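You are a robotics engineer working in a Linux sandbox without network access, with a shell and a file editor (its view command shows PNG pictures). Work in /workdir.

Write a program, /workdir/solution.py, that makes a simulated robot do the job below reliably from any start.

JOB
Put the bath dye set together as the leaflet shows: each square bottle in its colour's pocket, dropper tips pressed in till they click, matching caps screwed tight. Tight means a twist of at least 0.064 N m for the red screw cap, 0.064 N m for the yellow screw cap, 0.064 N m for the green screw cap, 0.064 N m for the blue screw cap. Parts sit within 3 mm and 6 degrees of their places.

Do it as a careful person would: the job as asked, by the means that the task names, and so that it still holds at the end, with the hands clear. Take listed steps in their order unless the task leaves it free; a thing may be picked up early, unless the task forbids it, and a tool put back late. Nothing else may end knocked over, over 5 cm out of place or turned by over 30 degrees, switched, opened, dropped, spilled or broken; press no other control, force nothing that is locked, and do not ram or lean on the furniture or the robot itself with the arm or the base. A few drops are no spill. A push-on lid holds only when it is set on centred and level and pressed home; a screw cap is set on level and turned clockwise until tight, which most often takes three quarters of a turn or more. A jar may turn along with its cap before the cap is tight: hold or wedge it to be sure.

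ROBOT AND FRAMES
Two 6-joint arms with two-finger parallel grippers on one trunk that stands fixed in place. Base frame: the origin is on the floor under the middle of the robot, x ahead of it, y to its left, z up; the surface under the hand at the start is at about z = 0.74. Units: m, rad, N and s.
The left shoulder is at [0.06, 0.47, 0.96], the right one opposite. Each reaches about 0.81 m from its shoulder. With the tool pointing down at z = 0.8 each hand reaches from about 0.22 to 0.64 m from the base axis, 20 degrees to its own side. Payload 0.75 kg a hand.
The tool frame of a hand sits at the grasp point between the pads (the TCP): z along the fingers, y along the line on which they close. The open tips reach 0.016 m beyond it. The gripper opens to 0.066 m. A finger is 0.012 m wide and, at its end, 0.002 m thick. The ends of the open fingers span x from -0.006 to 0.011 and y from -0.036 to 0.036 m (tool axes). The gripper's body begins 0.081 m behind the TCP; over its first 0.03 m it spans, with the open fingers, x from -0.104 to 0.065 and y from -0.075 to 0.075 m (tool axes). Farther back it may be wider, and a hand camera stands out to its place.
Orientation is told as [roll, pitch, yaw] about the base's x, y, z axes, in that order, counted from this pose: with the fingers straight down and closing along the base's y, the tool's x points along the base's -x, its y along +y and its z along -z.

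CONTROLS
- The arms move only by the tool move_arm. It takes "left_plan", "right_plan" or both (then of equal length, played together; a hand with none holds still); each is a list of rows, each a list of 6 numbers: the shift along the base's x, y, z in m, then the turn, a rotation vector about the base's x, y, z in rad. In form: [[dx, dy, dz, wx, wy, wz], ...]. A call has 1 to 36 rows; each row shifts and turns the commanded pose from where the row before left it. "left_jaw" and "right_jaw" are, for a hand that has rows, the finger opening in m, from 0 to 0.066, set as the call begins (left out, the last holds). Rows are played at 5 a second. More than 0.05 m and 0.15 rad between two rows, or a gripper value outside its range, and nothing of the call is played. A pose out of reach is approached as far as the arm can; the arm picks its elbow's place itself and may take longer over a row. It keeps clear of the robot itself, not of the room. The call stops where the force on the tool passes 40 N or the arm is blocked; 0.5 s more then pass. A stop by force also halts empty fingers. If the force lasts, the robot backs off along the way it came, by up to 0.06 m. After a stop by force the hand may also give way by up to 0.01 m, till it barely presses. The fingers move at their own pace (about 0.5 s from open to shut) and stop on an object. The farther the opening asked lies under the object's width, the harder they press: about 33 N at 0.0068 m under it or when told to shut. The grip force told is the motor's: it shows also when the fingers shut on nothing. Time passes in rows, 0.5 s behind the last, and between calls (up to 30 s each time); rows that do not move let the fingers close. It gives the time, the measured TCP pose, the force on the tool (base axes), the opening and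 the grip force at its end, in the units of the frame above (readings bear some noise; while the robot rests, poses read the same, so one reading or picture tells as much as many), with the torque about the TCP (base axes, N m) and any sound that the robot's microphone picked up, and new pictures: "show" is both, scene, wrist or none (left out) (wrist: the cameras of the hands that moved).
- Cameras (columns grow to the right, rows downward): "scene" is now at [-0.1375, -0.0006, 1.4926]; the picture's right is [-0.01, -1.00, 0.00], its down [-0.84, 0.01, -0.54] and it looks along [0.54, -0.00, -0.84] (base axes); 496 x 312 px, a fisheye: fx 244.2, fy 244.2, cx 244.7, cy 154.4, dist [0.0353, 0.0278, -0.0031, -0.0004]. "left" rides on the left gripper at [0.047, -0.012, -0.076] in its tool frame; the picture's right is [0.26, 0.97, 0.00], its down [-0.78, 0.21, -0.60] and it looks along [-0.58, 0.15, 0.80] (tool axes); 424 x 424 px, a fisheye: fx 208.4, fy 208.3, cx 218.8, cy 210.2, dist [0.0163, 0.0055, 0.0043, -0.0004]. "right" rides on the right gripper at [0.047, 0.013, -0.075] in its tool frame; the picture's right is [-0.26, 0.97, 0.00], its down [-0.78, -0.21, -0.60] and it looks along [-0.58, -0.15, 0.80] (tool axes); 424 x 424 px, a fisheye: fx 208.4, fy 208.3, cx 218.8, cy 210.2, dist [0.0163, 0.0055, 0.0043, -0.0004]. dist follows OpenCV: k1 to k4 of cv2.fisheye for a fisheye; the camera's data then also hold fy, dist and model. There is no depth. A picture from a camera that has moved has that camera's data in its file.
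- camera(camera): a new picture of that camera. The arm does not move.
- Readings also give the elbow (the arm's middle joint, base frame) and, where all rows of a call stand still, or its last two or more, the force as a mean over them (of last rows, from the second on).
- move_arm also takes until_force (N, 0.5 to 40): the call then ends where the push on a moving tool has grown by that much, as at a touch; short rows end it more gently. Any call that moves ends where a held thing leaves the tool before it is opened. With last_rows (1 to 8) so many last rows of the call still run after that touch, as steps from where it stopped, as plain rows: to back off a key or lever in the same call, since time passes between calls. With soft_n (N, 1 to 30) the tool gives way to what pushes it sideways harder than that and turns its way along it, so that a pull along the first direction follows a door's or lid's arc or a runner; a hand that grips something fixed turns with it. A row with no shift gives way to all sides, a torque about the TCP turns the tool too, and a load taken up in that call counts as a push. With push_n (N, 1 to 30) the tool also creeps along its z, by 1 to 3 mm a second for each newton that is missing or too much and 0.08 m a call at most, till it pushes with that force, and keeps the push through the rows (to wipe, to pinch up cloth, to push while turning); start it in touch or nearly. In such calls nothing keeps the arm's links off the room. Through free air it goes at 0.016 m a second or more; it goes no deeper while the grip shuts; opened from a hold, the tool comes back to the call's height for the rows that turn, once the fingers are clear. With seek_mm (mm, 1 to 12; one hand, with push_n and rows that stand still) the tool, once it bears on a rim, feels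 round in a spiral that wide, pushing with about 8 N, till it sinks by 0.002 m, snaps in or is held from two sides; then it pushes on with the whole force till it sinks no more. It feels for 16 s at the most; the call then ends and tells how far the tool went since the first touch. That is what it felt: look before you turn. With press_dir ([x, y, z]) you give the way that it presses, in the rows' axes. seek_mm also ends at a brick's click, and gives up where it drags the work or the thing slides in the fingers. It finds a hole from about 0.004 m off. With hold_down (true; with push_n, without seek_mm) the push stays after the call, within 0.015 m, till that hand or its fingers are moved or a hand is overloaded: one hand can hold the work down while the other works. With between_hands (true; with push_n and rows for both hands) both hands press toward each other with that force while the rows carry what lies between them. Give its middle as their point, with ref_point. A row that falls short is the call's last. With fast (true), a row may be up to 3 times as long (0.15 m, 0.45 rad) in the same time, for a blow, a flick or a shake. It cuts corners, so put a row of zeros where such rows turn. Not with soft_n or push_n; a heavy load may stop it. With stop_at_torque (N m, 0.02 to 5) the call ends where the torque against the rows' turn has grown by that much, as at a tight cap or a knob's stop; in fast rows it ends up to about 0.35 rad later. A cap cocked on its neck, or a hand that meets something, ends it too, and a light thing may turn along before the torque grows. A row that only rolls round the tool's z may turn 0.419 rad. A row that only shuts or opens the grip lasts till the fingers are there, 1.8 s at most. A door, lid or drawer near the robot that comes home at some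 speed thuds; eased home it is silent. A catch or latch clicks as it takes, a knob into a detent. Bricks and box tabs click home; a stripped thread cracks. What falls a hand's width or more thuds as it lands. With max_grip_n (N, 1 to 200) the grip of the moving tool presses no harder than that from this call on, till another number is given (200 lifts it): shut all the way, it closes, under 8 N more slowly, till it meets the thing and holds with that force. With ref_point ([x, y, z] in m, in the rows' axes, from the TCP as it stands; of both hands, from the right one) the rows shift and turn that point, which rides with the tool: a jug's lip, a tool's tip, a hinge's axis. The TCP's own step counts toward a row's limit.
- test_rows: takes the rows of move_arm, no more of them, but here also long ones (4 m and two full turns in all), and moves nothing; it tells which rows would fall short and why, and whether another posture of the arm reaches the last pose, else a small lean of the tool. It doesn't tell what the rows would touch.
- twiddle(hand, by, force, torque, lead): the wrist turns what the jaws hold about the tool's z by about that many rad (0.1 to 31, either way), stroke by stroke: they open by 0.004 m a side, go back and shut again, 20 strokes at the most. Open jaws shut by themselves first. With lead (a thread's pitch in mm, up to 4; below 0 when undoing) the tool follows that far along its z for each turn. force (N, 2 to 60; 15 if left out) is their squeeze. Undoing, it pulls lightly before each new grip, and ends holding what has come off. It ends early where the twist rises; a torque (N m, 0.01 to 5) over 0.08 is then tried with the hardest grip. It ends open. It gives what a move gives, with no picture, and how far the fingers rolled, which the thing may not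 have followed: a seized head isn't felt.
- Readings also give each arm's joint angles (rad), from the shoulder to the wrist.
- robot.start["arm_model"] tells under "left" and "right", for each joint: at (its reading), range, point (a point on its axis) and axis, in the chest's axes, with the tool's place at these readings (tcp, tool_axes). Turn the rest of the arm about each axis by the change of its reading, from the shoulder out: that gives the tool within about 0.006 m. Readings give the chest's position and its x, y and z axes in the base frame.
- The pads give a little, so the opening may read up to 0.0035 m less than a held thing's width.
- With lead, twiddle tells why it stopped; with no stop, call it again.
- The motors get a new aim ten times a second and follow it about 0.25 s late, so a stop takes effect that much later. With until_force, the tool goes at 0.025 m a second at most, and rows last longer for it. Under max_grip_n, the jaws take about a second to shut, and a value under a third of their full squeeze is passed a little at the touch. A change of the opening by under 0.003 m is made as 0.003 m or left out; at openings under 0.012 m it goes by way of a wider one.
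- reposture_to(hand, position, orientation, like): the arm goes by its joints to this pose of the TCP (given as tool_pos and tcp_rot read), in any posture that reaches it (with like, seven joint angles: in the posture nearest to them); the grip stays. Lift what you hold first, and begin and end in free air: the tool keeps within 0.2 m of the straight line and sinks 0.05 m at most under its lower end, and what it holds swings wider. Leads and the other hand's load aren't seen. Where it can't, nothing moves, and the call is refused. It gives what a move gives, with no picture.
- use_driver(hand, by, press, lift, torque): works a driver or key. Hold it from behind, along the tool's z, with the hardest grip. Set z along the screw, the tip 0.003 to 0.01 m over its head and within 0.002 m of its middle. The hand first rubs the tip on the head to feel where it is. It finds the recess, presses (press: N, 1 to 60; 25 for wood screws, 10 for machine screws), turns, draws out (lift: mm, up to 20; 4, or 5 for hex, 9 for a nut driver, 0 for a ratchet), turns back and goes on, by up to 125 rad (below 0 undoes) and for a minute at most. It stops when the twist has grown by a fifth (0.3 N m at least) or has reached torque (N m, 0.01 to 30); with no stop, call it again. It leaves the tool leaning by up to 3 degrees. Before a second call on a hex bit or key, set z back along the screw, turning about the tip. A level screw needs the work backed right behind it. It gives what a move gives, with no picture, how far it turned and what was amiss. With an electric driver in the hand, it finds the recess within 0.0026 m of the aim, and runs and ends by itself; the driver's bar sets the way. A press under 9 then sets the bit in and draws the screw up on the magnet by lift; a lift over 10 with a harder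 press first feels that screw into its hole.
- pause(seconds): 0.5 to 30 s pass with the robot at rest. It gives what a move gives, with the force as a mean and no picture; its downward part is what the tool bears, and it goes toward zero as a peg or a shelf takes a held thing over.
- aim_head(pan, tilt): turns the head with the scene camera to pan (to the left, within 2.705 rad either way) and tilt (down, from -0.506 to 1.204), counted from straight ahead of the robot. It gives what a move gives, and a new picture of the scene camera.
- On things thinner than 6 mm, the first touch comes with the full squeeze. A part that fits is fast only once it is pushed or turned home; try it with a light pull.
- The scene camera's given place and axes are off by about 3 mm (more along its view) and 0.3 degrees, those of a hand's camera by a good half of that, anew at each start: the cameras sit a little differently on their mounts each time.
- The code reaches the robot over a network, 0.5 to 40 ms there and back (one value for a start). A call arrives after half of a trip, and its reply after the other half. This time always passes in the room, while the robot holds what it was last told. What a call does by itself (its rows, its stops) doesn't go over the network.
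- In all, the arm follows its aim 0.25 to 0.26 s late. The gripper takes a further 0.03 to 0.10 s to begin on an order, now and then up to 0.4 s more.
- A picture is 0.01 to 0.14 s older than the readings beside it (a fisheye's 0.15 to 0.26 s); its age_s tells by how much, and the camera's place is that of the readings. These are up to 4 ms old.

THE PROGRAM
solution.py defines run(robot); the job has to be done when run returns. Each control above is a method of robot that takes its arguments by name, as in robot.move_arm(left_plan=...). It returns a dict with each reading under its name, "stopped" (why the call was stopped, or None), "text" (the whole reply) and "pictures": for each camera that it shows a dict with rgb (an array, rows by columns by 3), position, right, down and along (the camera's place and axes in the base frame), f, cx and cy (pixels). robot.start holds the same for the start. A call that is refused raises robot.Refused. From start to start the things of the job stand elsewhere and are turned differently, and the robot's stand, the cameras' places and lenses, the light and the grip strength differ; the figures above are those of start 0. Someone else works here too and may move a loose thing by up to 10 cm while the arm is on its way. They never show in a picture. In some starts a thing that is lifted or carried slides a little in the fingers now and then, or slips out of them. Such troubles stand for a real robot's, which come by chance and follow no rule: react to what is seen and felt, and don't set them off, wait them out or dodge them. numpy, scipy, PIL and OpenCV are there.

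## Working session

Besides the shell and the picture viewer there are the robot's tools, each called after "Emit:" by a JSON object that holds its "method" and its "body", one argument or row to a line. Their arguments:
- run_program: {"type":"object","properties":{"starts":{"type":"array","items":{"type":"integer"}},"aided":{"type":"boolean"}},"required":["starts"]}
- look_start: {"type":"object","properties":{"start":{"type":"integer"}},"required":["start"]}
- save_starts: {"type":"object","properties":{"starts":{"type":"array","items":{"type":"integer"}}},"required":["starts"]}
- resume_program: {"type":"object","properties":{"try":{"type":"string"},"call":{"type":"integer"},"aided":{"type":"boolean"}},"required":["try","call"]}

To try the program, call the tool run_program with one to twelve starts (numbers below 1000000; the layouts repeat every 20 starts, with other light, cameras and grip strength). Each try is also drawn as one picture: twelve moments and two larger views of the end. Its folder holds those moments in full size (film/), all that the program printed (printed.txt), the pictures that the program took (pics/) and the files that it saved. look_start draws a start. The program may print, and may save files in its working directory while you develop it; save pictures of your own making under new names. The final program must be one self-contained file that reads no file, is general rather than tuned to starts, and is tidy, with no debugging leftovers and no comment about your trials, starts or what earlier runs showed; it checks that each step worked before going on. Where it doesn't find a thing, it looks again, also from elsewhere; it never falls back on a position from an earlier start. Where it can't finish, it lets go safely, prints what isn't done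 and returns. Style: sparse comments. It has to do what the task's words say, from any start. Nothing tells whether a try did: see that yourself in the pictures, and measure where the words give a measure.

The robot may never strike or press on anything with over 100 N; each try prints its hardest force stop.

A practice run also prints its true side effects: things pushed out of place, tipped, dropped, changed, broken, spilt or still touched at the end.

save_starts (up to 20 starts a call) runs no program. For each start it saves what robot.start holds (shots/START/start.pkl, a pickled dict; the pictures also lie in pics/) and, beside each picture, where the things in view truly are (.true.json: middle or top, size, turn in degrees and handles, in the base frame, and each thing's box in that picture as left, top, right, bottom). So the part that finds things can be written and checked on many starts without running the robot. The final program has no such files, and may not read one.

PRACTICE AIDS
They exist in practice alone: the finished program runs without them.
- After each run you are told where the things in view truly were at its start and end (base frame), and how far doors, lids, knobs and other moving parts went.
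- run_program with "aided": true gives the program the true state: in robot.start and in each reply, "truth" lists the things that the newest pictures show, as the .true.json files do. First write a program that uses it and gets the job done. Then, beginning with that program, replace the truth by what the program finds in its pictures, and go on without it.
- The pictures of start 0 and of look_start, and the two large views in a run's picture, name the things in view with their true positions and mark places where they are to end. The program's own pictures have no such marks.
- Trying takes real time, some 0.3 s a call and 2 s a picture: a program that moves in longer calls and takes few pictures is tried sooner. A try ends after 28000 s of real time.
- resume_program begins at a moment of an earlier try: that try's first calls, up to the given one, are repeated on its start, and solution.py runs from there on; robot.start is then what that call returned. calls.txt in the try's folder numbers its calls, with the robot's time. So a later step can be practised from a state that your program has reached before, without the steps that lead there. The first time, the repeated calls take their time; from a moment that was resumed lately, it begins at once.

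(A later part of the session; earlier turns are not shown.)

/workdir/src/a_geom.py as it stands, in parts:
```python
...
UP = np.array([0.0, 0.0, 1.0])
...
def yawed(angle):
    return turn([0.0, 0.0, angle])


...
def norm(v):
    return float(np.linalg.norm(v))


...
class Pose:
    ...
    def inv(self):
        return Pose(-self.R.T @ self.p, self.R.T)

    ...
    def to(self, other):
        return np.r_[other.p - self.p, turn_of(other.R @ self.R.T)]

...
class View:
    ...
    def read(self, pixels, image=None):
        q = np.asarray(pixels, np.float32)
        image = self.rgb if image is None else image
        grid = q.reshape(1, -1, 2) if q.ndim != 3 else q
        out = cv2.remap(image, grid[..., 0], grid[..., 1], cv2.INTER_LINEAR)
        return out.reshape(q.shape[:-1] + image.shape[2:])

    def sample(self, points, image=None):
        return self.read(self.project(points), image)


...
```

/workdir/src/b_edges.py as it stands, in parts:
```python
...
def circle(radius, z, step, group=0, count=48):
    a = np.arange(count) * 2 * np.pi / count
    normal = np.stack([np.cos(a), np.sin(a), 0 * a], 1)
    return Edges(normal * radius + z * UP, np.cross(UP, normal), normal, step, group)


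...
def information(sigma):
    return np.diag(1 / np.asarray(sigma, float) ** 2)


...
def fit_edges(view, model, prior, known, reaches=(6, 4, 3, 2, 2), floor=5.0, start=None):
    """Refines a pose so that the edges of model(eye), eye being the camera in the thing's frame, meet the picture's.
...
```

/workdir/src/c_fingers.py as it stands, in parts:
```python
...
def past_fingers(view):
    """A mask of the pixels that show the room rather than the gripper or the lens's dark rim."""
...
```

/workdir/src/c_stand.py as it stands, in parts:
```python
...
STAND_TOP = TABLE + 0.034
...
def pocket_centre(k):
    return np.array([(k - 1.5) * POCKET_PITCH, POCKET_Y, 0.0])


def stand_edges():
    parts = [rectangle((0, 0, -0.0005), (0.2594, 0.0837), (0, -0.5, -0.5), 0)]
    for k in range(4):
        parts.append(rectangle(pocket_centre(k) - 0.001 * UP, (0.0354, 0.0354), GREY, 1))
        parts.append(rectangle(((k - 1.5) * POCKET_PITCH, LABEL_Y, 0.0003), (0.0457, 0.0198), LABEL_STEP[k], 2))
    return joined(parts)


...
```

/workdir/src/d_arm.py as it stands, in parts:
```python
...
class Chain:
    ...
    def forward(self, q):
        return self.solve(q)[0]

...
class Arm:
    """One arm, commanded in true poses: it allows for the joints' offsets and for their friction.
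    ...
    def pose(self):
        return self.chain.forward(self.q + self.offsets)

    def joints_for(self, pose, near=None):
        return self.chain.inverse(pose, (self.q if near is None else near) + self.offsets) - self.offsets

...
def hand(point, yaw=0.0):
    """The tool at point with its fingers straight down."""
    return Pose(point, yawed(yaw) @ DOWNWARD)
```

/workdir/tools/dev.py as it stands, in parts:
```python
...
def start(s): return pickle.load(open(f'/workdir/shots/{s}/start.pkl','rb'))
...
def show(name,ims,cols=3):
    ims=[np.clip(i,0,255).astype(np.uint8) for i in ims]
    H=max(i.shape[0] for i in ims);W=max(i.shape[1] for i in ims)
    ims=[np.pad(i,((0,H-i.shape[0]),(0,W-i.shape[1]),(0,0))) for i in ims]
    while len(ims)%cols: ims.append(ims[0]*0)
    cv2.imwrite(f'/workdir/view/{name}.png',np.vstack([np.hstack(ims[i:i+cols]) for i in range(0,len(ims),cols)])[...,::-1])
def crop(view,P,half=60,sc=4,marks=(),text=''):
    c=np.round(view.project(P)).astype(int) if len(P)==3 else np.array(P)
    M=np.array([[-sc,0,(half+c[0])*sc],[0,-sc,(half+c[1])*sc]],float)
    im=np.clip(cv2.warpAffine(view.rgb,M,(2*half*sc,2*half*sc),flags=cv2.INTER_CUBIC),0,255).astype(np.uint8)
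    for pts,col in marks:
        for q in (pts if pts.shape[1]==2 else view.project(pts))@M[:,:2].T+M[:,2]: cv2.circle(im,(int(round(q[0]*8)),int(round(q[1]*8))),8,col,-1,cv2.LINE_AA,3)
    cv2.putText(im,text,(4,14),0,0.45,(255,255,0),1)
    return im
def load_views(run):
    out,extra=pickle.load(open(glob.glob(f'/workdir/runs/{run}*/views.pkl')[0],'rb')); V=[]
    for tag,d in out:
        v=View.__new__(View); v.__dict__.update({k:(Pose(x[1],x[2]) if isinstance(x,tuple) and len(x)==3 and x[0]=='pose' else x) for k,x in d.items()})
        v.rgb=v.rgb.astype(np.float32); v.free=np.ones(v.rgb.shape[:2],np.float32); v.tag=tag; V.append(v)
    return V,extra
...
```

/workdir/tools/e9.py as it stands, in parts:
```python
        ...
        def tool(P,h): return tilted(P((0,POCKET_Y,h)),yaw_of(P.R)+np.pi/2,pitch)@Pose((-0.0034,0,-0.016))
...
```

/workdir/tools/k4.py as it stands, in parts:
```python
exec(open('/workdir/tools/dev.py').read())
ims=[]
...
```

View /workdir/view/f1.png

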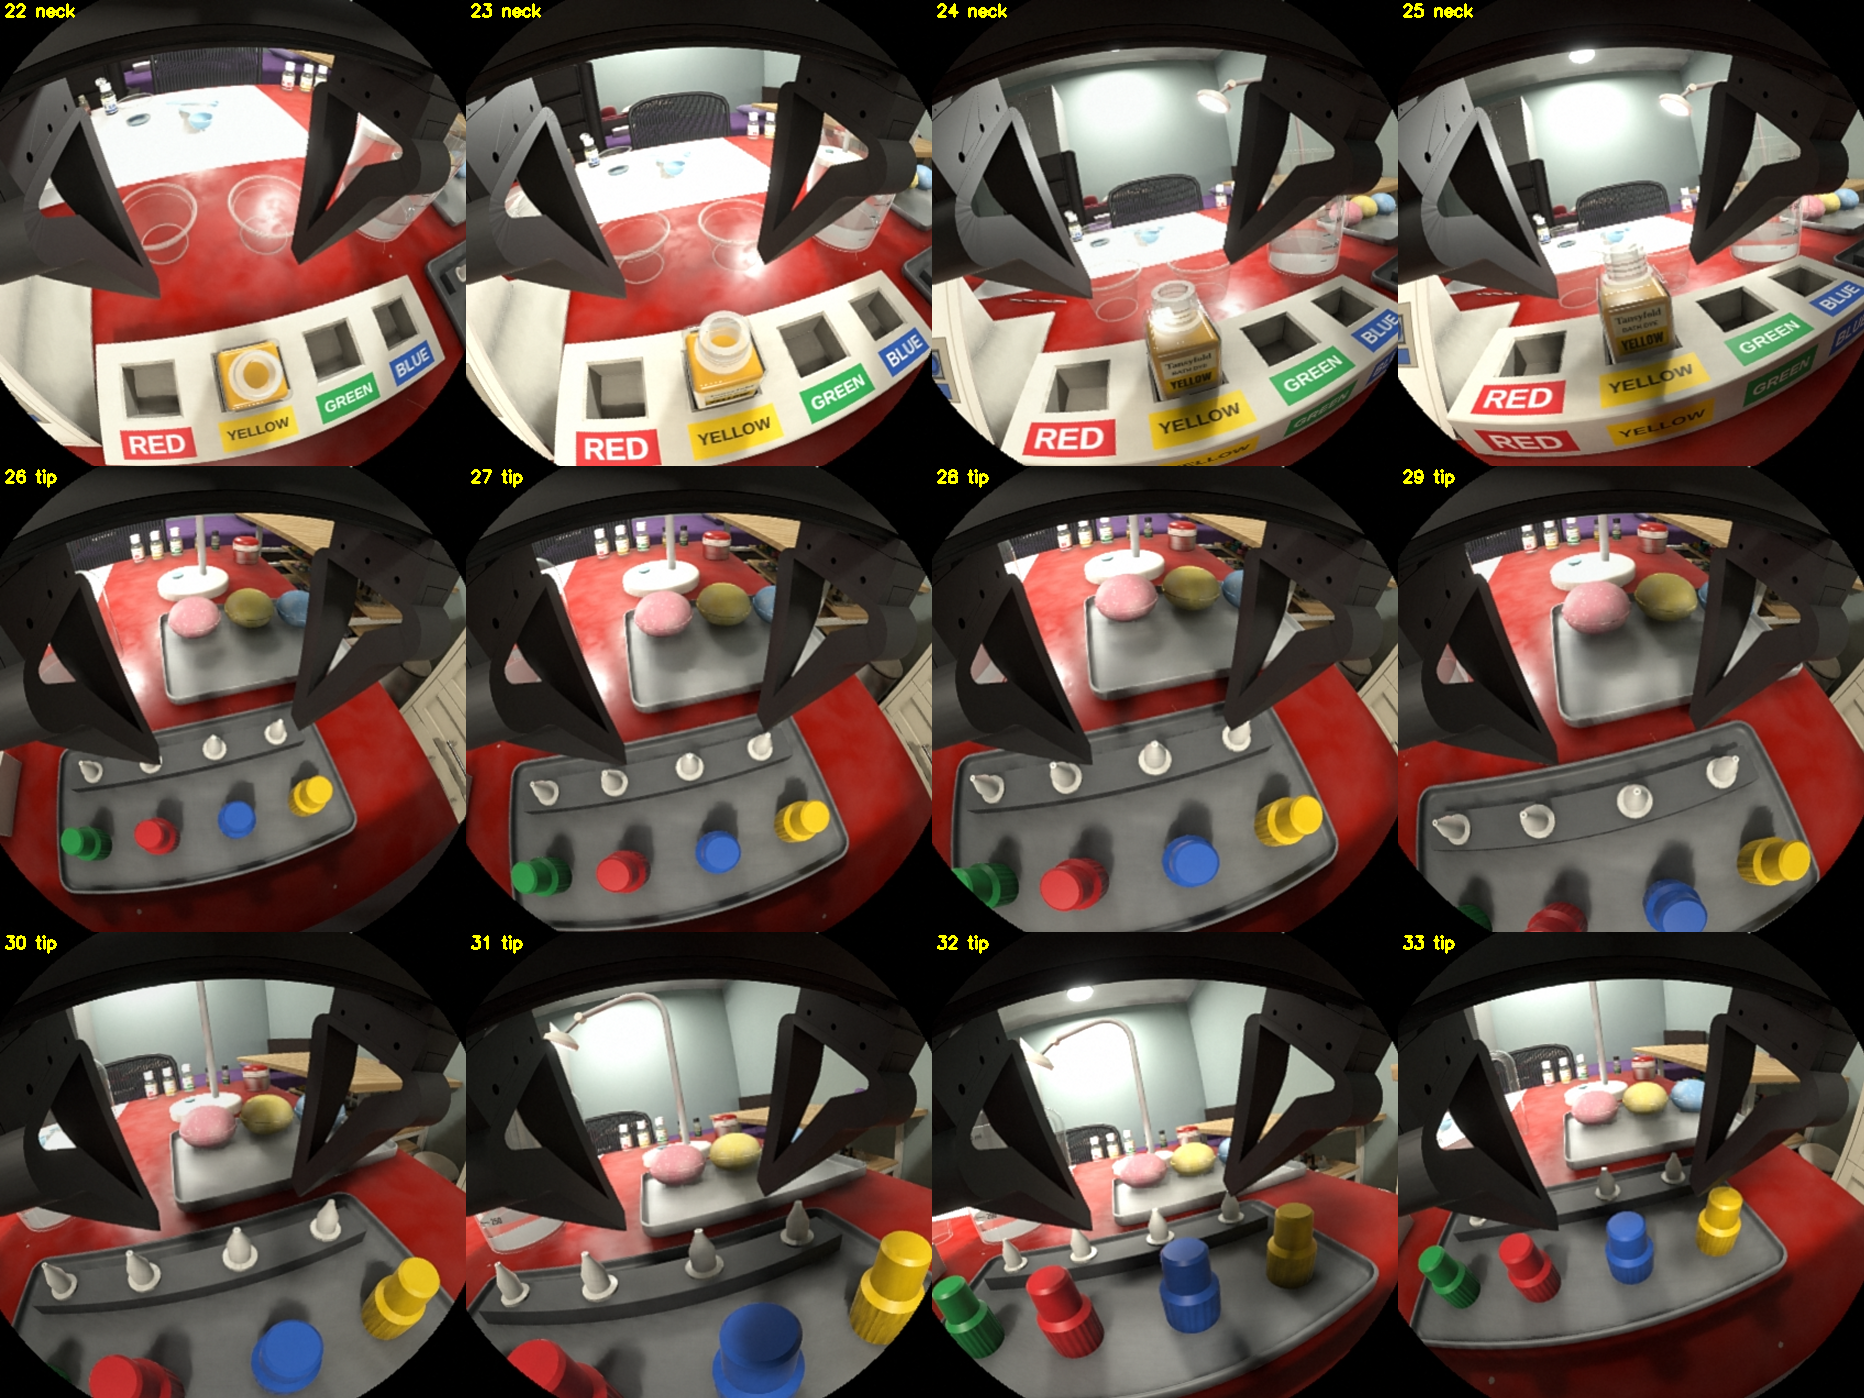

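View /workdir/view/f2.png

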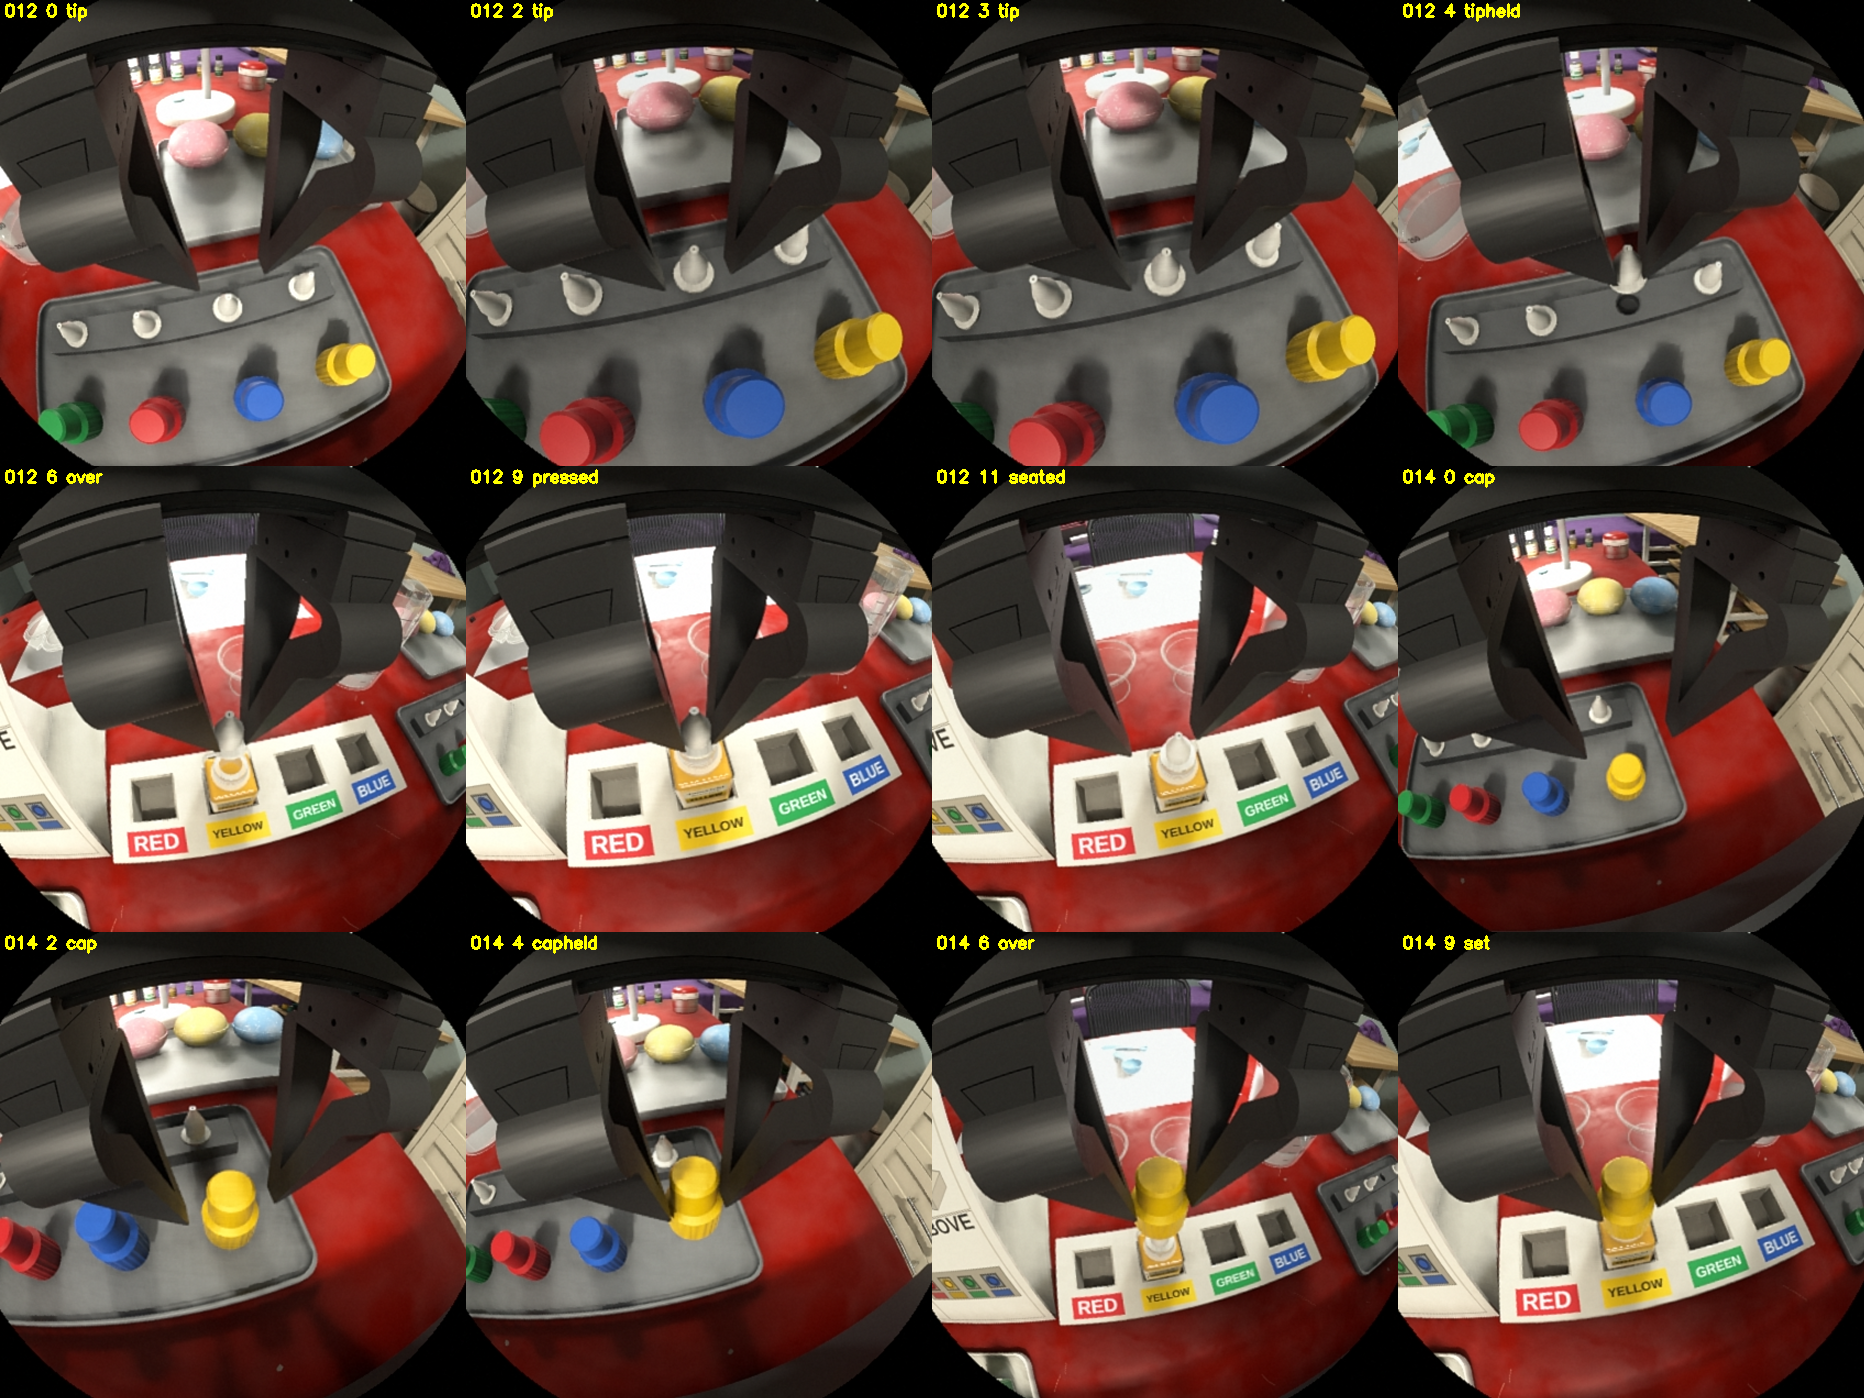

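```bash
cd /workdir && python3 - <<'E'
exec(open('tools/dev.py').read())
V,e=load_views('010')
ims=[]
for i,P,h in ((4,(.217,.393,.8),45),(4,(.220,.327,.8),45),(4,(.222,.261,.8),45),(8,(.217,.393,.8),60),(9,(.217,.393,.8),75),(11,None,75),(13,None,75),(22,(.3407,.0004,.8),45)):
    v=V[i]
    if P is None: P=v.tool((0.0034,0,0.004))
    ims.append(crop(v,np.array(P),h,450/2/h if False else int(225/h),text=str(i)))
show('f',ims,4)
E
```

```text
(no output)
```

View /workdir/view/f.png

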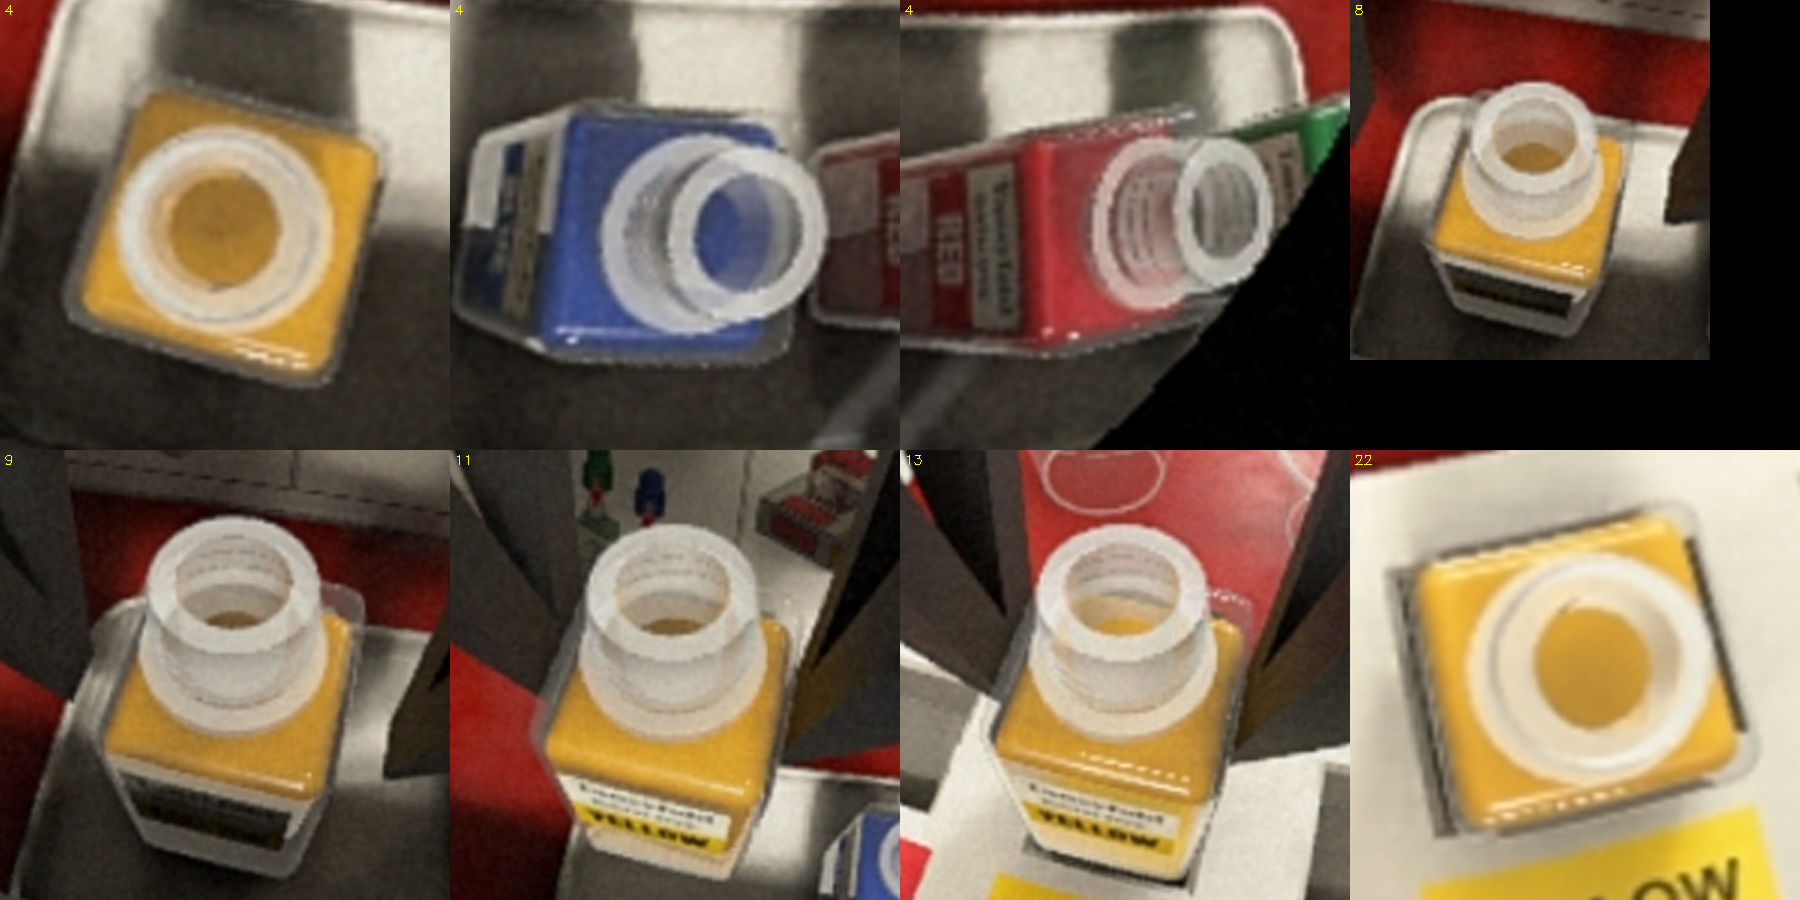

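```bash
cd /workdir && cat > tools/k6.py <<'E'
exec(open('/workdir/tools/dev.py').read())
V,e=load_views('010')
E_=stand_edges(); ims=[]
st=Pose((.331,-.030,STAND_TOP),yawed(np.radians(-94)))
for i in (15,16,21,22,23,24,25):
    v=V[i]; v.free=past_fingers(v)
    f=fit_edges(v,lambda p:E_,st,information([.01,.01,.01,.05,.05,.05]),(8,6,4,3,2,2))
    B=f.pose@Pose(pocket_centre(1)-0.024*UP)
    print(i,f.hits,f.seen,B.inv()(v.cam.p)*1e3)
    # front face and top rectified
    px=0.0001
    u,z=np.meshgrid(np.arange(-.024,.024,px),np.arange(.082,.02,-px))
    for y in ([-0.0155] if i in(24,25) else []):
        im=np.clip(v.sample(B(np.stack([u,0*u+y,z],-1))),0,255).astype(np.uint8).copy()
        for k in range(25,81,5):
            cv2.putText(im,str(k),(2,int((.082-k/1e3)/px)+4),0,.4,(0,255,0),1)
            for j in range(-20,21,5): cv2.circle(im,(int((j/1e3+.024)/px),int((.082-k/1e3)/px)),1,(0,255,0),-1)
        ims.append(im)
    if i in (15,22,23):
      for h in (0.053,0.063):
        x,y=np.meshgrid(np.arange(-.024,.024,px),np.arange(.024,-.024,-px))
        im=np.clip(v.sample(B(np.stack([x,y,0*x+h],-1))),0,255).astype(np.uint8).copy()
        for k in range(-20,21,5):
            for j in range(-20,21,5): cv2.circle(im,(int((j/1e3+.024)/px),int((.024-k/1e3)/px)),1,(0,255,0),-1)
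        cv2.putText(im,f'{i} {h}',(2,14),0,.5,(0,255,255),1); ims.append(im)
show('f',ims,4)
E
python3 tools/k6.py
```

```text
15 303 378 [ 12.44 -42.51 133.61]
16 447 503 [ 10.19 -44.9  195.98]
21 380 468 [ -8.67 -53.92 179.93]
22 469 517 [-13.8   -3.28 176.07]
23 385 444 [-13.29 -42.01 155.79]
24 366 461 [-10.71 -89.73 126.32]
25 391 514 [  -7.17 -105.21  104.05]
```

View /workdir/view/f.png

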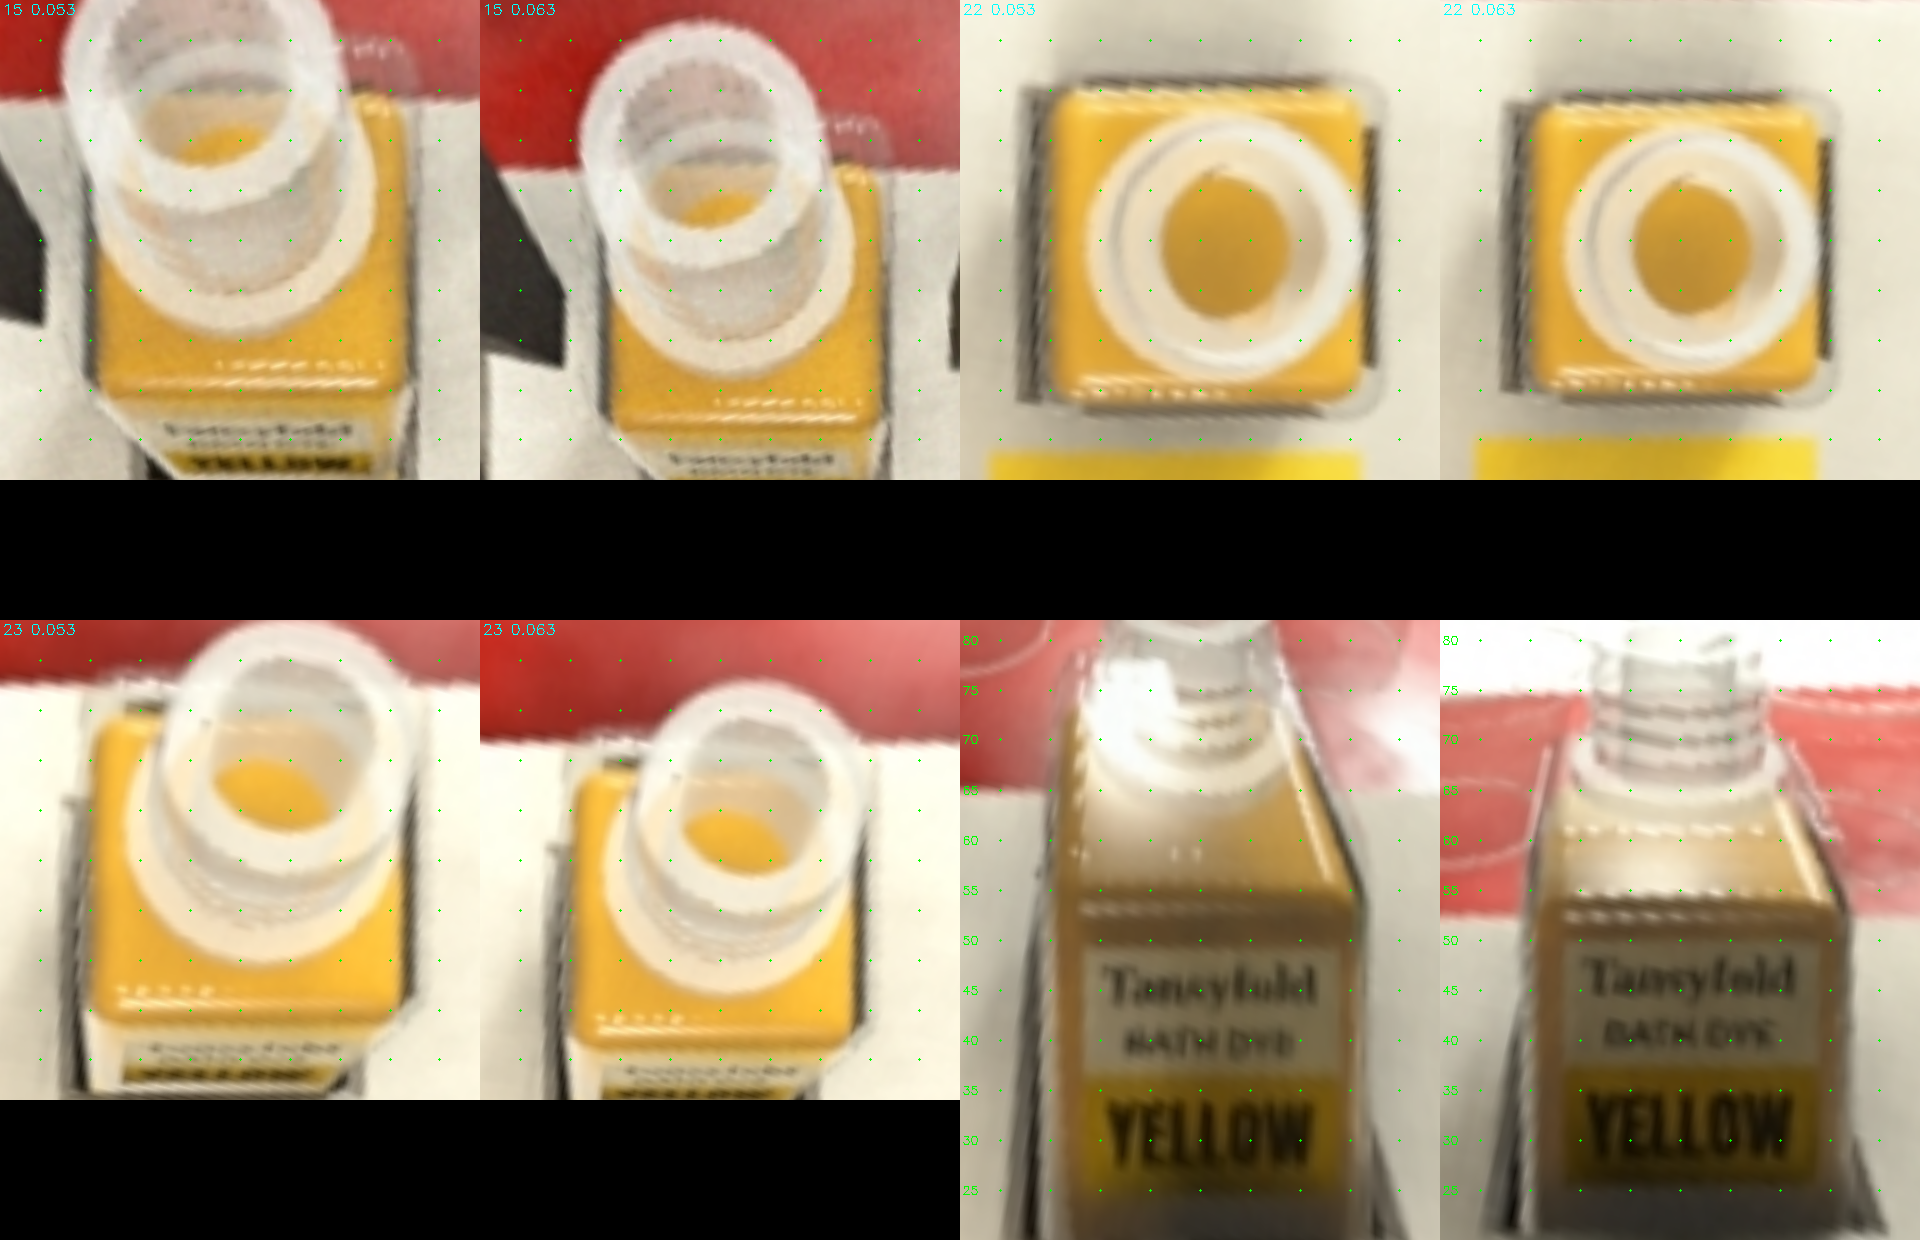

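```bash
cd /workdir && python3 - <<'E'
exec(open('tools/dev.py').read())
class Rb: pass
rb=Rb(); rb.start=start(7)
L=Arm(rb,'left'); R=Arm(rb,'right')
print(L.chain.limits, L.q, R.q, L.chain.points, L.chain.axes, L.chain.tool.p)
for z in (0.77,0.81,0.85,0.90,0.94):
    out=[]
    for r in (0.12,0.15,0.18,0.5,0.55,0.56,0.57,0.58,0.585,0.59,0.595,0.6):
        g=hand([0.06+r*0.6,0.47-r*0.8,z]); q=L.joints_for(g); m=L.chain.forward(q).to(g)
        out.append(f"{r}:{q[2]:.2f}{'!' if norm(m)>1e-4 else ''}")
    print(z,*out)
for r in (0.15,0.2,0.3,0.58):
    g=hand([0.06+r*0.6,0.47-r*0.8,.9]); print(r,L.joints_for(g))
g=hand([0.22,0.40,.96]); print(L.joints_for(g))
E
sed -n 1,200p runs/012*/printed.txt | cut -c1-220 | tail -45
```

```text
[[-3.05  3.05]
 [-1.82  1.22]
 [ 0.03  3.11]
 [-3.05  3.05]
 [-1.83  2.2 ]
 [-3.05  3.05]] [1.03 1.   0.27 0.   1.88 1.03] [ 0.04 -0.11  1.82  0.    1.44  0.04] [[ 0.06  0.47  0.91]
 [ 0.06  0.47  0.96]
 [ 0.21  0.23  1.07]
 [ 0.31  0.06  1.13]
 [ 0.35 -0.02  1.16]
 [ 0.35 -0.02  1.06]] [[ 0.    0.   -1.  ]
 [ 0.86  0.52  0.  ]
 [ 0.86  0.52  0.  ]
 [-0.49  0.82 -0.3 ]
 [ 0.86  0.52 -0.  ]
 [ 0.01 -0.01  1.  ]] [ 0.35 -0.02  0.96]
0.77 0.12:2.94 0.15:2.84 0.18:2.73 0.5:1.39 0.55:1.06 0.56:0.98 0.57:0.89 0.58:0.78 0.585:0.72 0.59:0.65 0.595:0.57 0.6:0.47
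0.81 0.12:2.91 0.15:2.81 0.18:2.71 0.5:1.38 0.55:1.04 0.56:0.96 0.57:0.86 0.58:0.76 0.585:0.69 0.59:0.62 0.595:0.53 0.6:0.42
0.85 0.12:2.84 0.15:2.75 0.18:2.66 0.5:1.35 0.55:1.00 0.56:0.91 0.57:0.81 0.58:0.70 0.585:0.62 0.59:0.54 0.595:0.43 0.6:0.26!
0.9 0.12:2.72 0.15:2.65 0.18:2.57 0.5:1.28 0.55:0.91 0.56:0.81 0.57:0.70 0.58:0.54 0.585:0.43 0.59:0.26! 0.595:0.26! 0.6:0.26!
0.94 0.12:2.61 0.15:2.54 0.18:2.47 0.5:1.20 0.55:0.80 0.56:0.68 0.57:0.52 0.58:0.26! 0.585:0.26! 0.59:2.48! 0.595:2.23! 0.6:2.01!
0.15 [ 0.93 -0.57  2.65  0.    1.07  0.93]
0.2 [ 0.93 -0.37  2.51  0.    1.    0.93]
0.3 [ 0.93 -0.04  2.18  0.    1.    0.93]
0.58 [0.93 0.97 0.54 0.   1.63 0.93]
[ 0.41 -0.57  2.43  0.    1.29  0.41]
MARK b 131.9
133.1 right  p [344.4   -0.64 857.26] err [0.22 0.25 0.75] [ 0.01 -0.    0.15] F [ 4.1  7.  -1.3] M [-0.07, 0.07, 0.0] gap 11.7 g 24.1
133.8 right down 0.011 p [344.79  -0.22 855.78] err [ 0.71  0.75 12.27] [ 0.2  -0.22 -0.19] F [1.3 2.8 1.7] M [-0.09, 0.1, -0.01] gap 11.7 g 23.8
      lag [-1.36 -5.23  1.6  -1.26 -4.63  1.57]
134.6 right down 0.008 p [344.79  -0.09 851.47] err [0.71 0.87 7.96] [ 0.14 -0.22 -0.29] F [1.2 1.  2.1] M [-0.1, 0.08, 0.01] gap 11.7 g 23.9
      lag [-1.65 -7.89  2.14  3.18 -3.31 -4.46]
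135.3 right down 0.005 p [344.38   0.91 850.97] err [0.3  1.87 7.46] [ 0.31 -0.21 -0.17] F [ 1.1  3.6 11.7] M [-0.18, 0.15, 0.04] gap 11.7 g 24.3
      lag [-2.64 -5.85  6.89  1.49 -7.61 -3.01]
136.1 right down 0.002 p [343.97   1.42 850.68] err [-0.11  2.38  7.17] [ 0.43 -0.32 -0.17] F [ 0.3  3.5 13.9] M [-0.18, 0.11, 0.04] gap 11.7 g 23.5
      lag [ -3.88  -1.42   7.84   2.07 -10.19  -4.4 ]
136.8 right down -0.001 p [343.96   1.62 849.69] err [-0.12  2.59  6.17] [ 0.67 -0.37 -0.17] F [ 0.1  2.7 14.4] M [-0.24, 0.12, 0.06] gap 11.7 g 24.5 heard: snap
      lag [-3.56  3.45  5.52  0.65 -8.86 -3.62]
137.8 right down -0.004 p [344.65   2.14 849.5 ] err [0.57 3.1  5.99] [ 0.84 -0.54 -0.16] F [-1.5 -2.4 13.2] M [-0.14, 0.05, 0.01] gap 11.7 g 24.1
      lag [ -3.26   6.84   8.79   1.55 -11.37  -3.5 ]
138.7 right down -0.007 p [345.13   2.94 849.  ] err [1.06 3.9  5.49] [ 1.36 -0.57 -0.04] F [ 1.4  2.5 18.2] M [-0.27, 0.15, 0.03] gap 11.9 g 23.6
      lag [-1.75 12.62  6.4  -2.76 -6.77  1.27]
139.7 right down -0.010 p [345.33   3.25 848.71] err [1.25 4.21 5.2 ] [ 1.41 -0.63  0.07] F [-1.8 -1.4 19.3] M [-0.33, 0.2, 0.0] gap 11.8 g 23.9
      lag [ -1.81  15.5   10.29  -6.46 -12.2    3.15]
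140.6 right down -0.013 p [346.03   3.07 846.92] err [1.95 4.03 3.41] [ 1.54 -0.85  0.03] F [-4.1 -6.1 17.3] M [-0.15, 0.07, 0.03] gap 11.9 g 24.5
      lag [-1.33 19.55  6.79 -4.17 -8.86  6.08]
141.6 right down -0.016 p [346.33   2.97 846.62] err [2.25 3.93 3.11] [ 1.43 -0.8  -0.15] F [-3.  -2.5 20.3] M [-0.39, 0.17, 0.07] gap 11.9 g 23.9
      lag [ -0.88  20.85  13.69  -3.85 -19.23   3.4 ]
142.5 right down -0.019 p [346.63   3.17 846.63] err [2.55 4.14 3.12] [ 1.54 -0.85 -0.14] F [-3.9 -3.7 24.7] M [-0.42, 0.27, 0.0] gap 11.8 g 23.8
      lag [ -0.52  25.19  15.85  -4.13 -23.52   0.07]
143.5 right down -0.022 p [346.51   3.49 846.55] err [2.44 4.46 3.04] [ 1.78 -1.18  0.27] F [-2.  -5.8 29.7] M [-0.51, 0.3, 0.02] gap 11.9 g 24.0
      lag [  4.32  33.61   9.93  -1.36 -19.49   5.12]
144.4 right down -0.025 p [346.11   3.4  846.56] err [2.04 4.36 3.05] [ 1.73 -1.24  0.1 ] F [-3.3 -4.7 27.7] M [-0.54, 0.25, 0.07] gap 11.9 g 24.1
      lag [ -2.92  38.67  10.77   4.15 -25.6    4.5 ]
145.6 right down -0.028 p [346.11   3.5  846.46] err [2.03 4.46 2.94] [ 1.96 -1.23  0.11] F [-5.4 -7.7 30.9] M [-0.6, 0.26, 0.04] gap 11.9 g 23.8
      lag [ -2.2   45.05   8.69   1.81 -26.57   2.14]
   truth dye stand [0.331, -0.03, 0.757] -94.0 0
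   truth yellow stock bottle [0.342, 0.002, 0.788] -94.0 2
   truth dropper tip [0.334, -0.272, 0.764] -90.0 0
   truth dropper tip [0.334, -0.328, 0.764] -90.0 0
   truth dropper tip [0.343, 0.003, 0.834] -91.0 1
   truth dropper tip [0.333, -0.44, 0.764] -90.0 0
147.5 right  p [344.71   9.12 846.19] F [-5.2 -5.  24.3] M [-0.21, 0.16, -0.05] gap 29.8 g 0.2
  spot seated 49 100 [342.49   1.24 826.17] [-0.1   0.02  0.  ] in tool [ 4.8  -9.29 45.32]
   truth dye stand [0.331, -0.03, 0.757] -94.0 0
   truth yellow stock bottle [0.342, 0.001, 0.788] -93.0 0
   truth dropper tip [0.334, -0.272, 0.764] -90.0 0
   truth dropper tip [0.334, -0.328, 0.764] -90.0 0
   truth dropper tip [0.342, 0.001, 0.834] -90.0 0
   truth dropper tip [0.333, -0.44, 0.764] -90.0 0
MARK c 148.9
```

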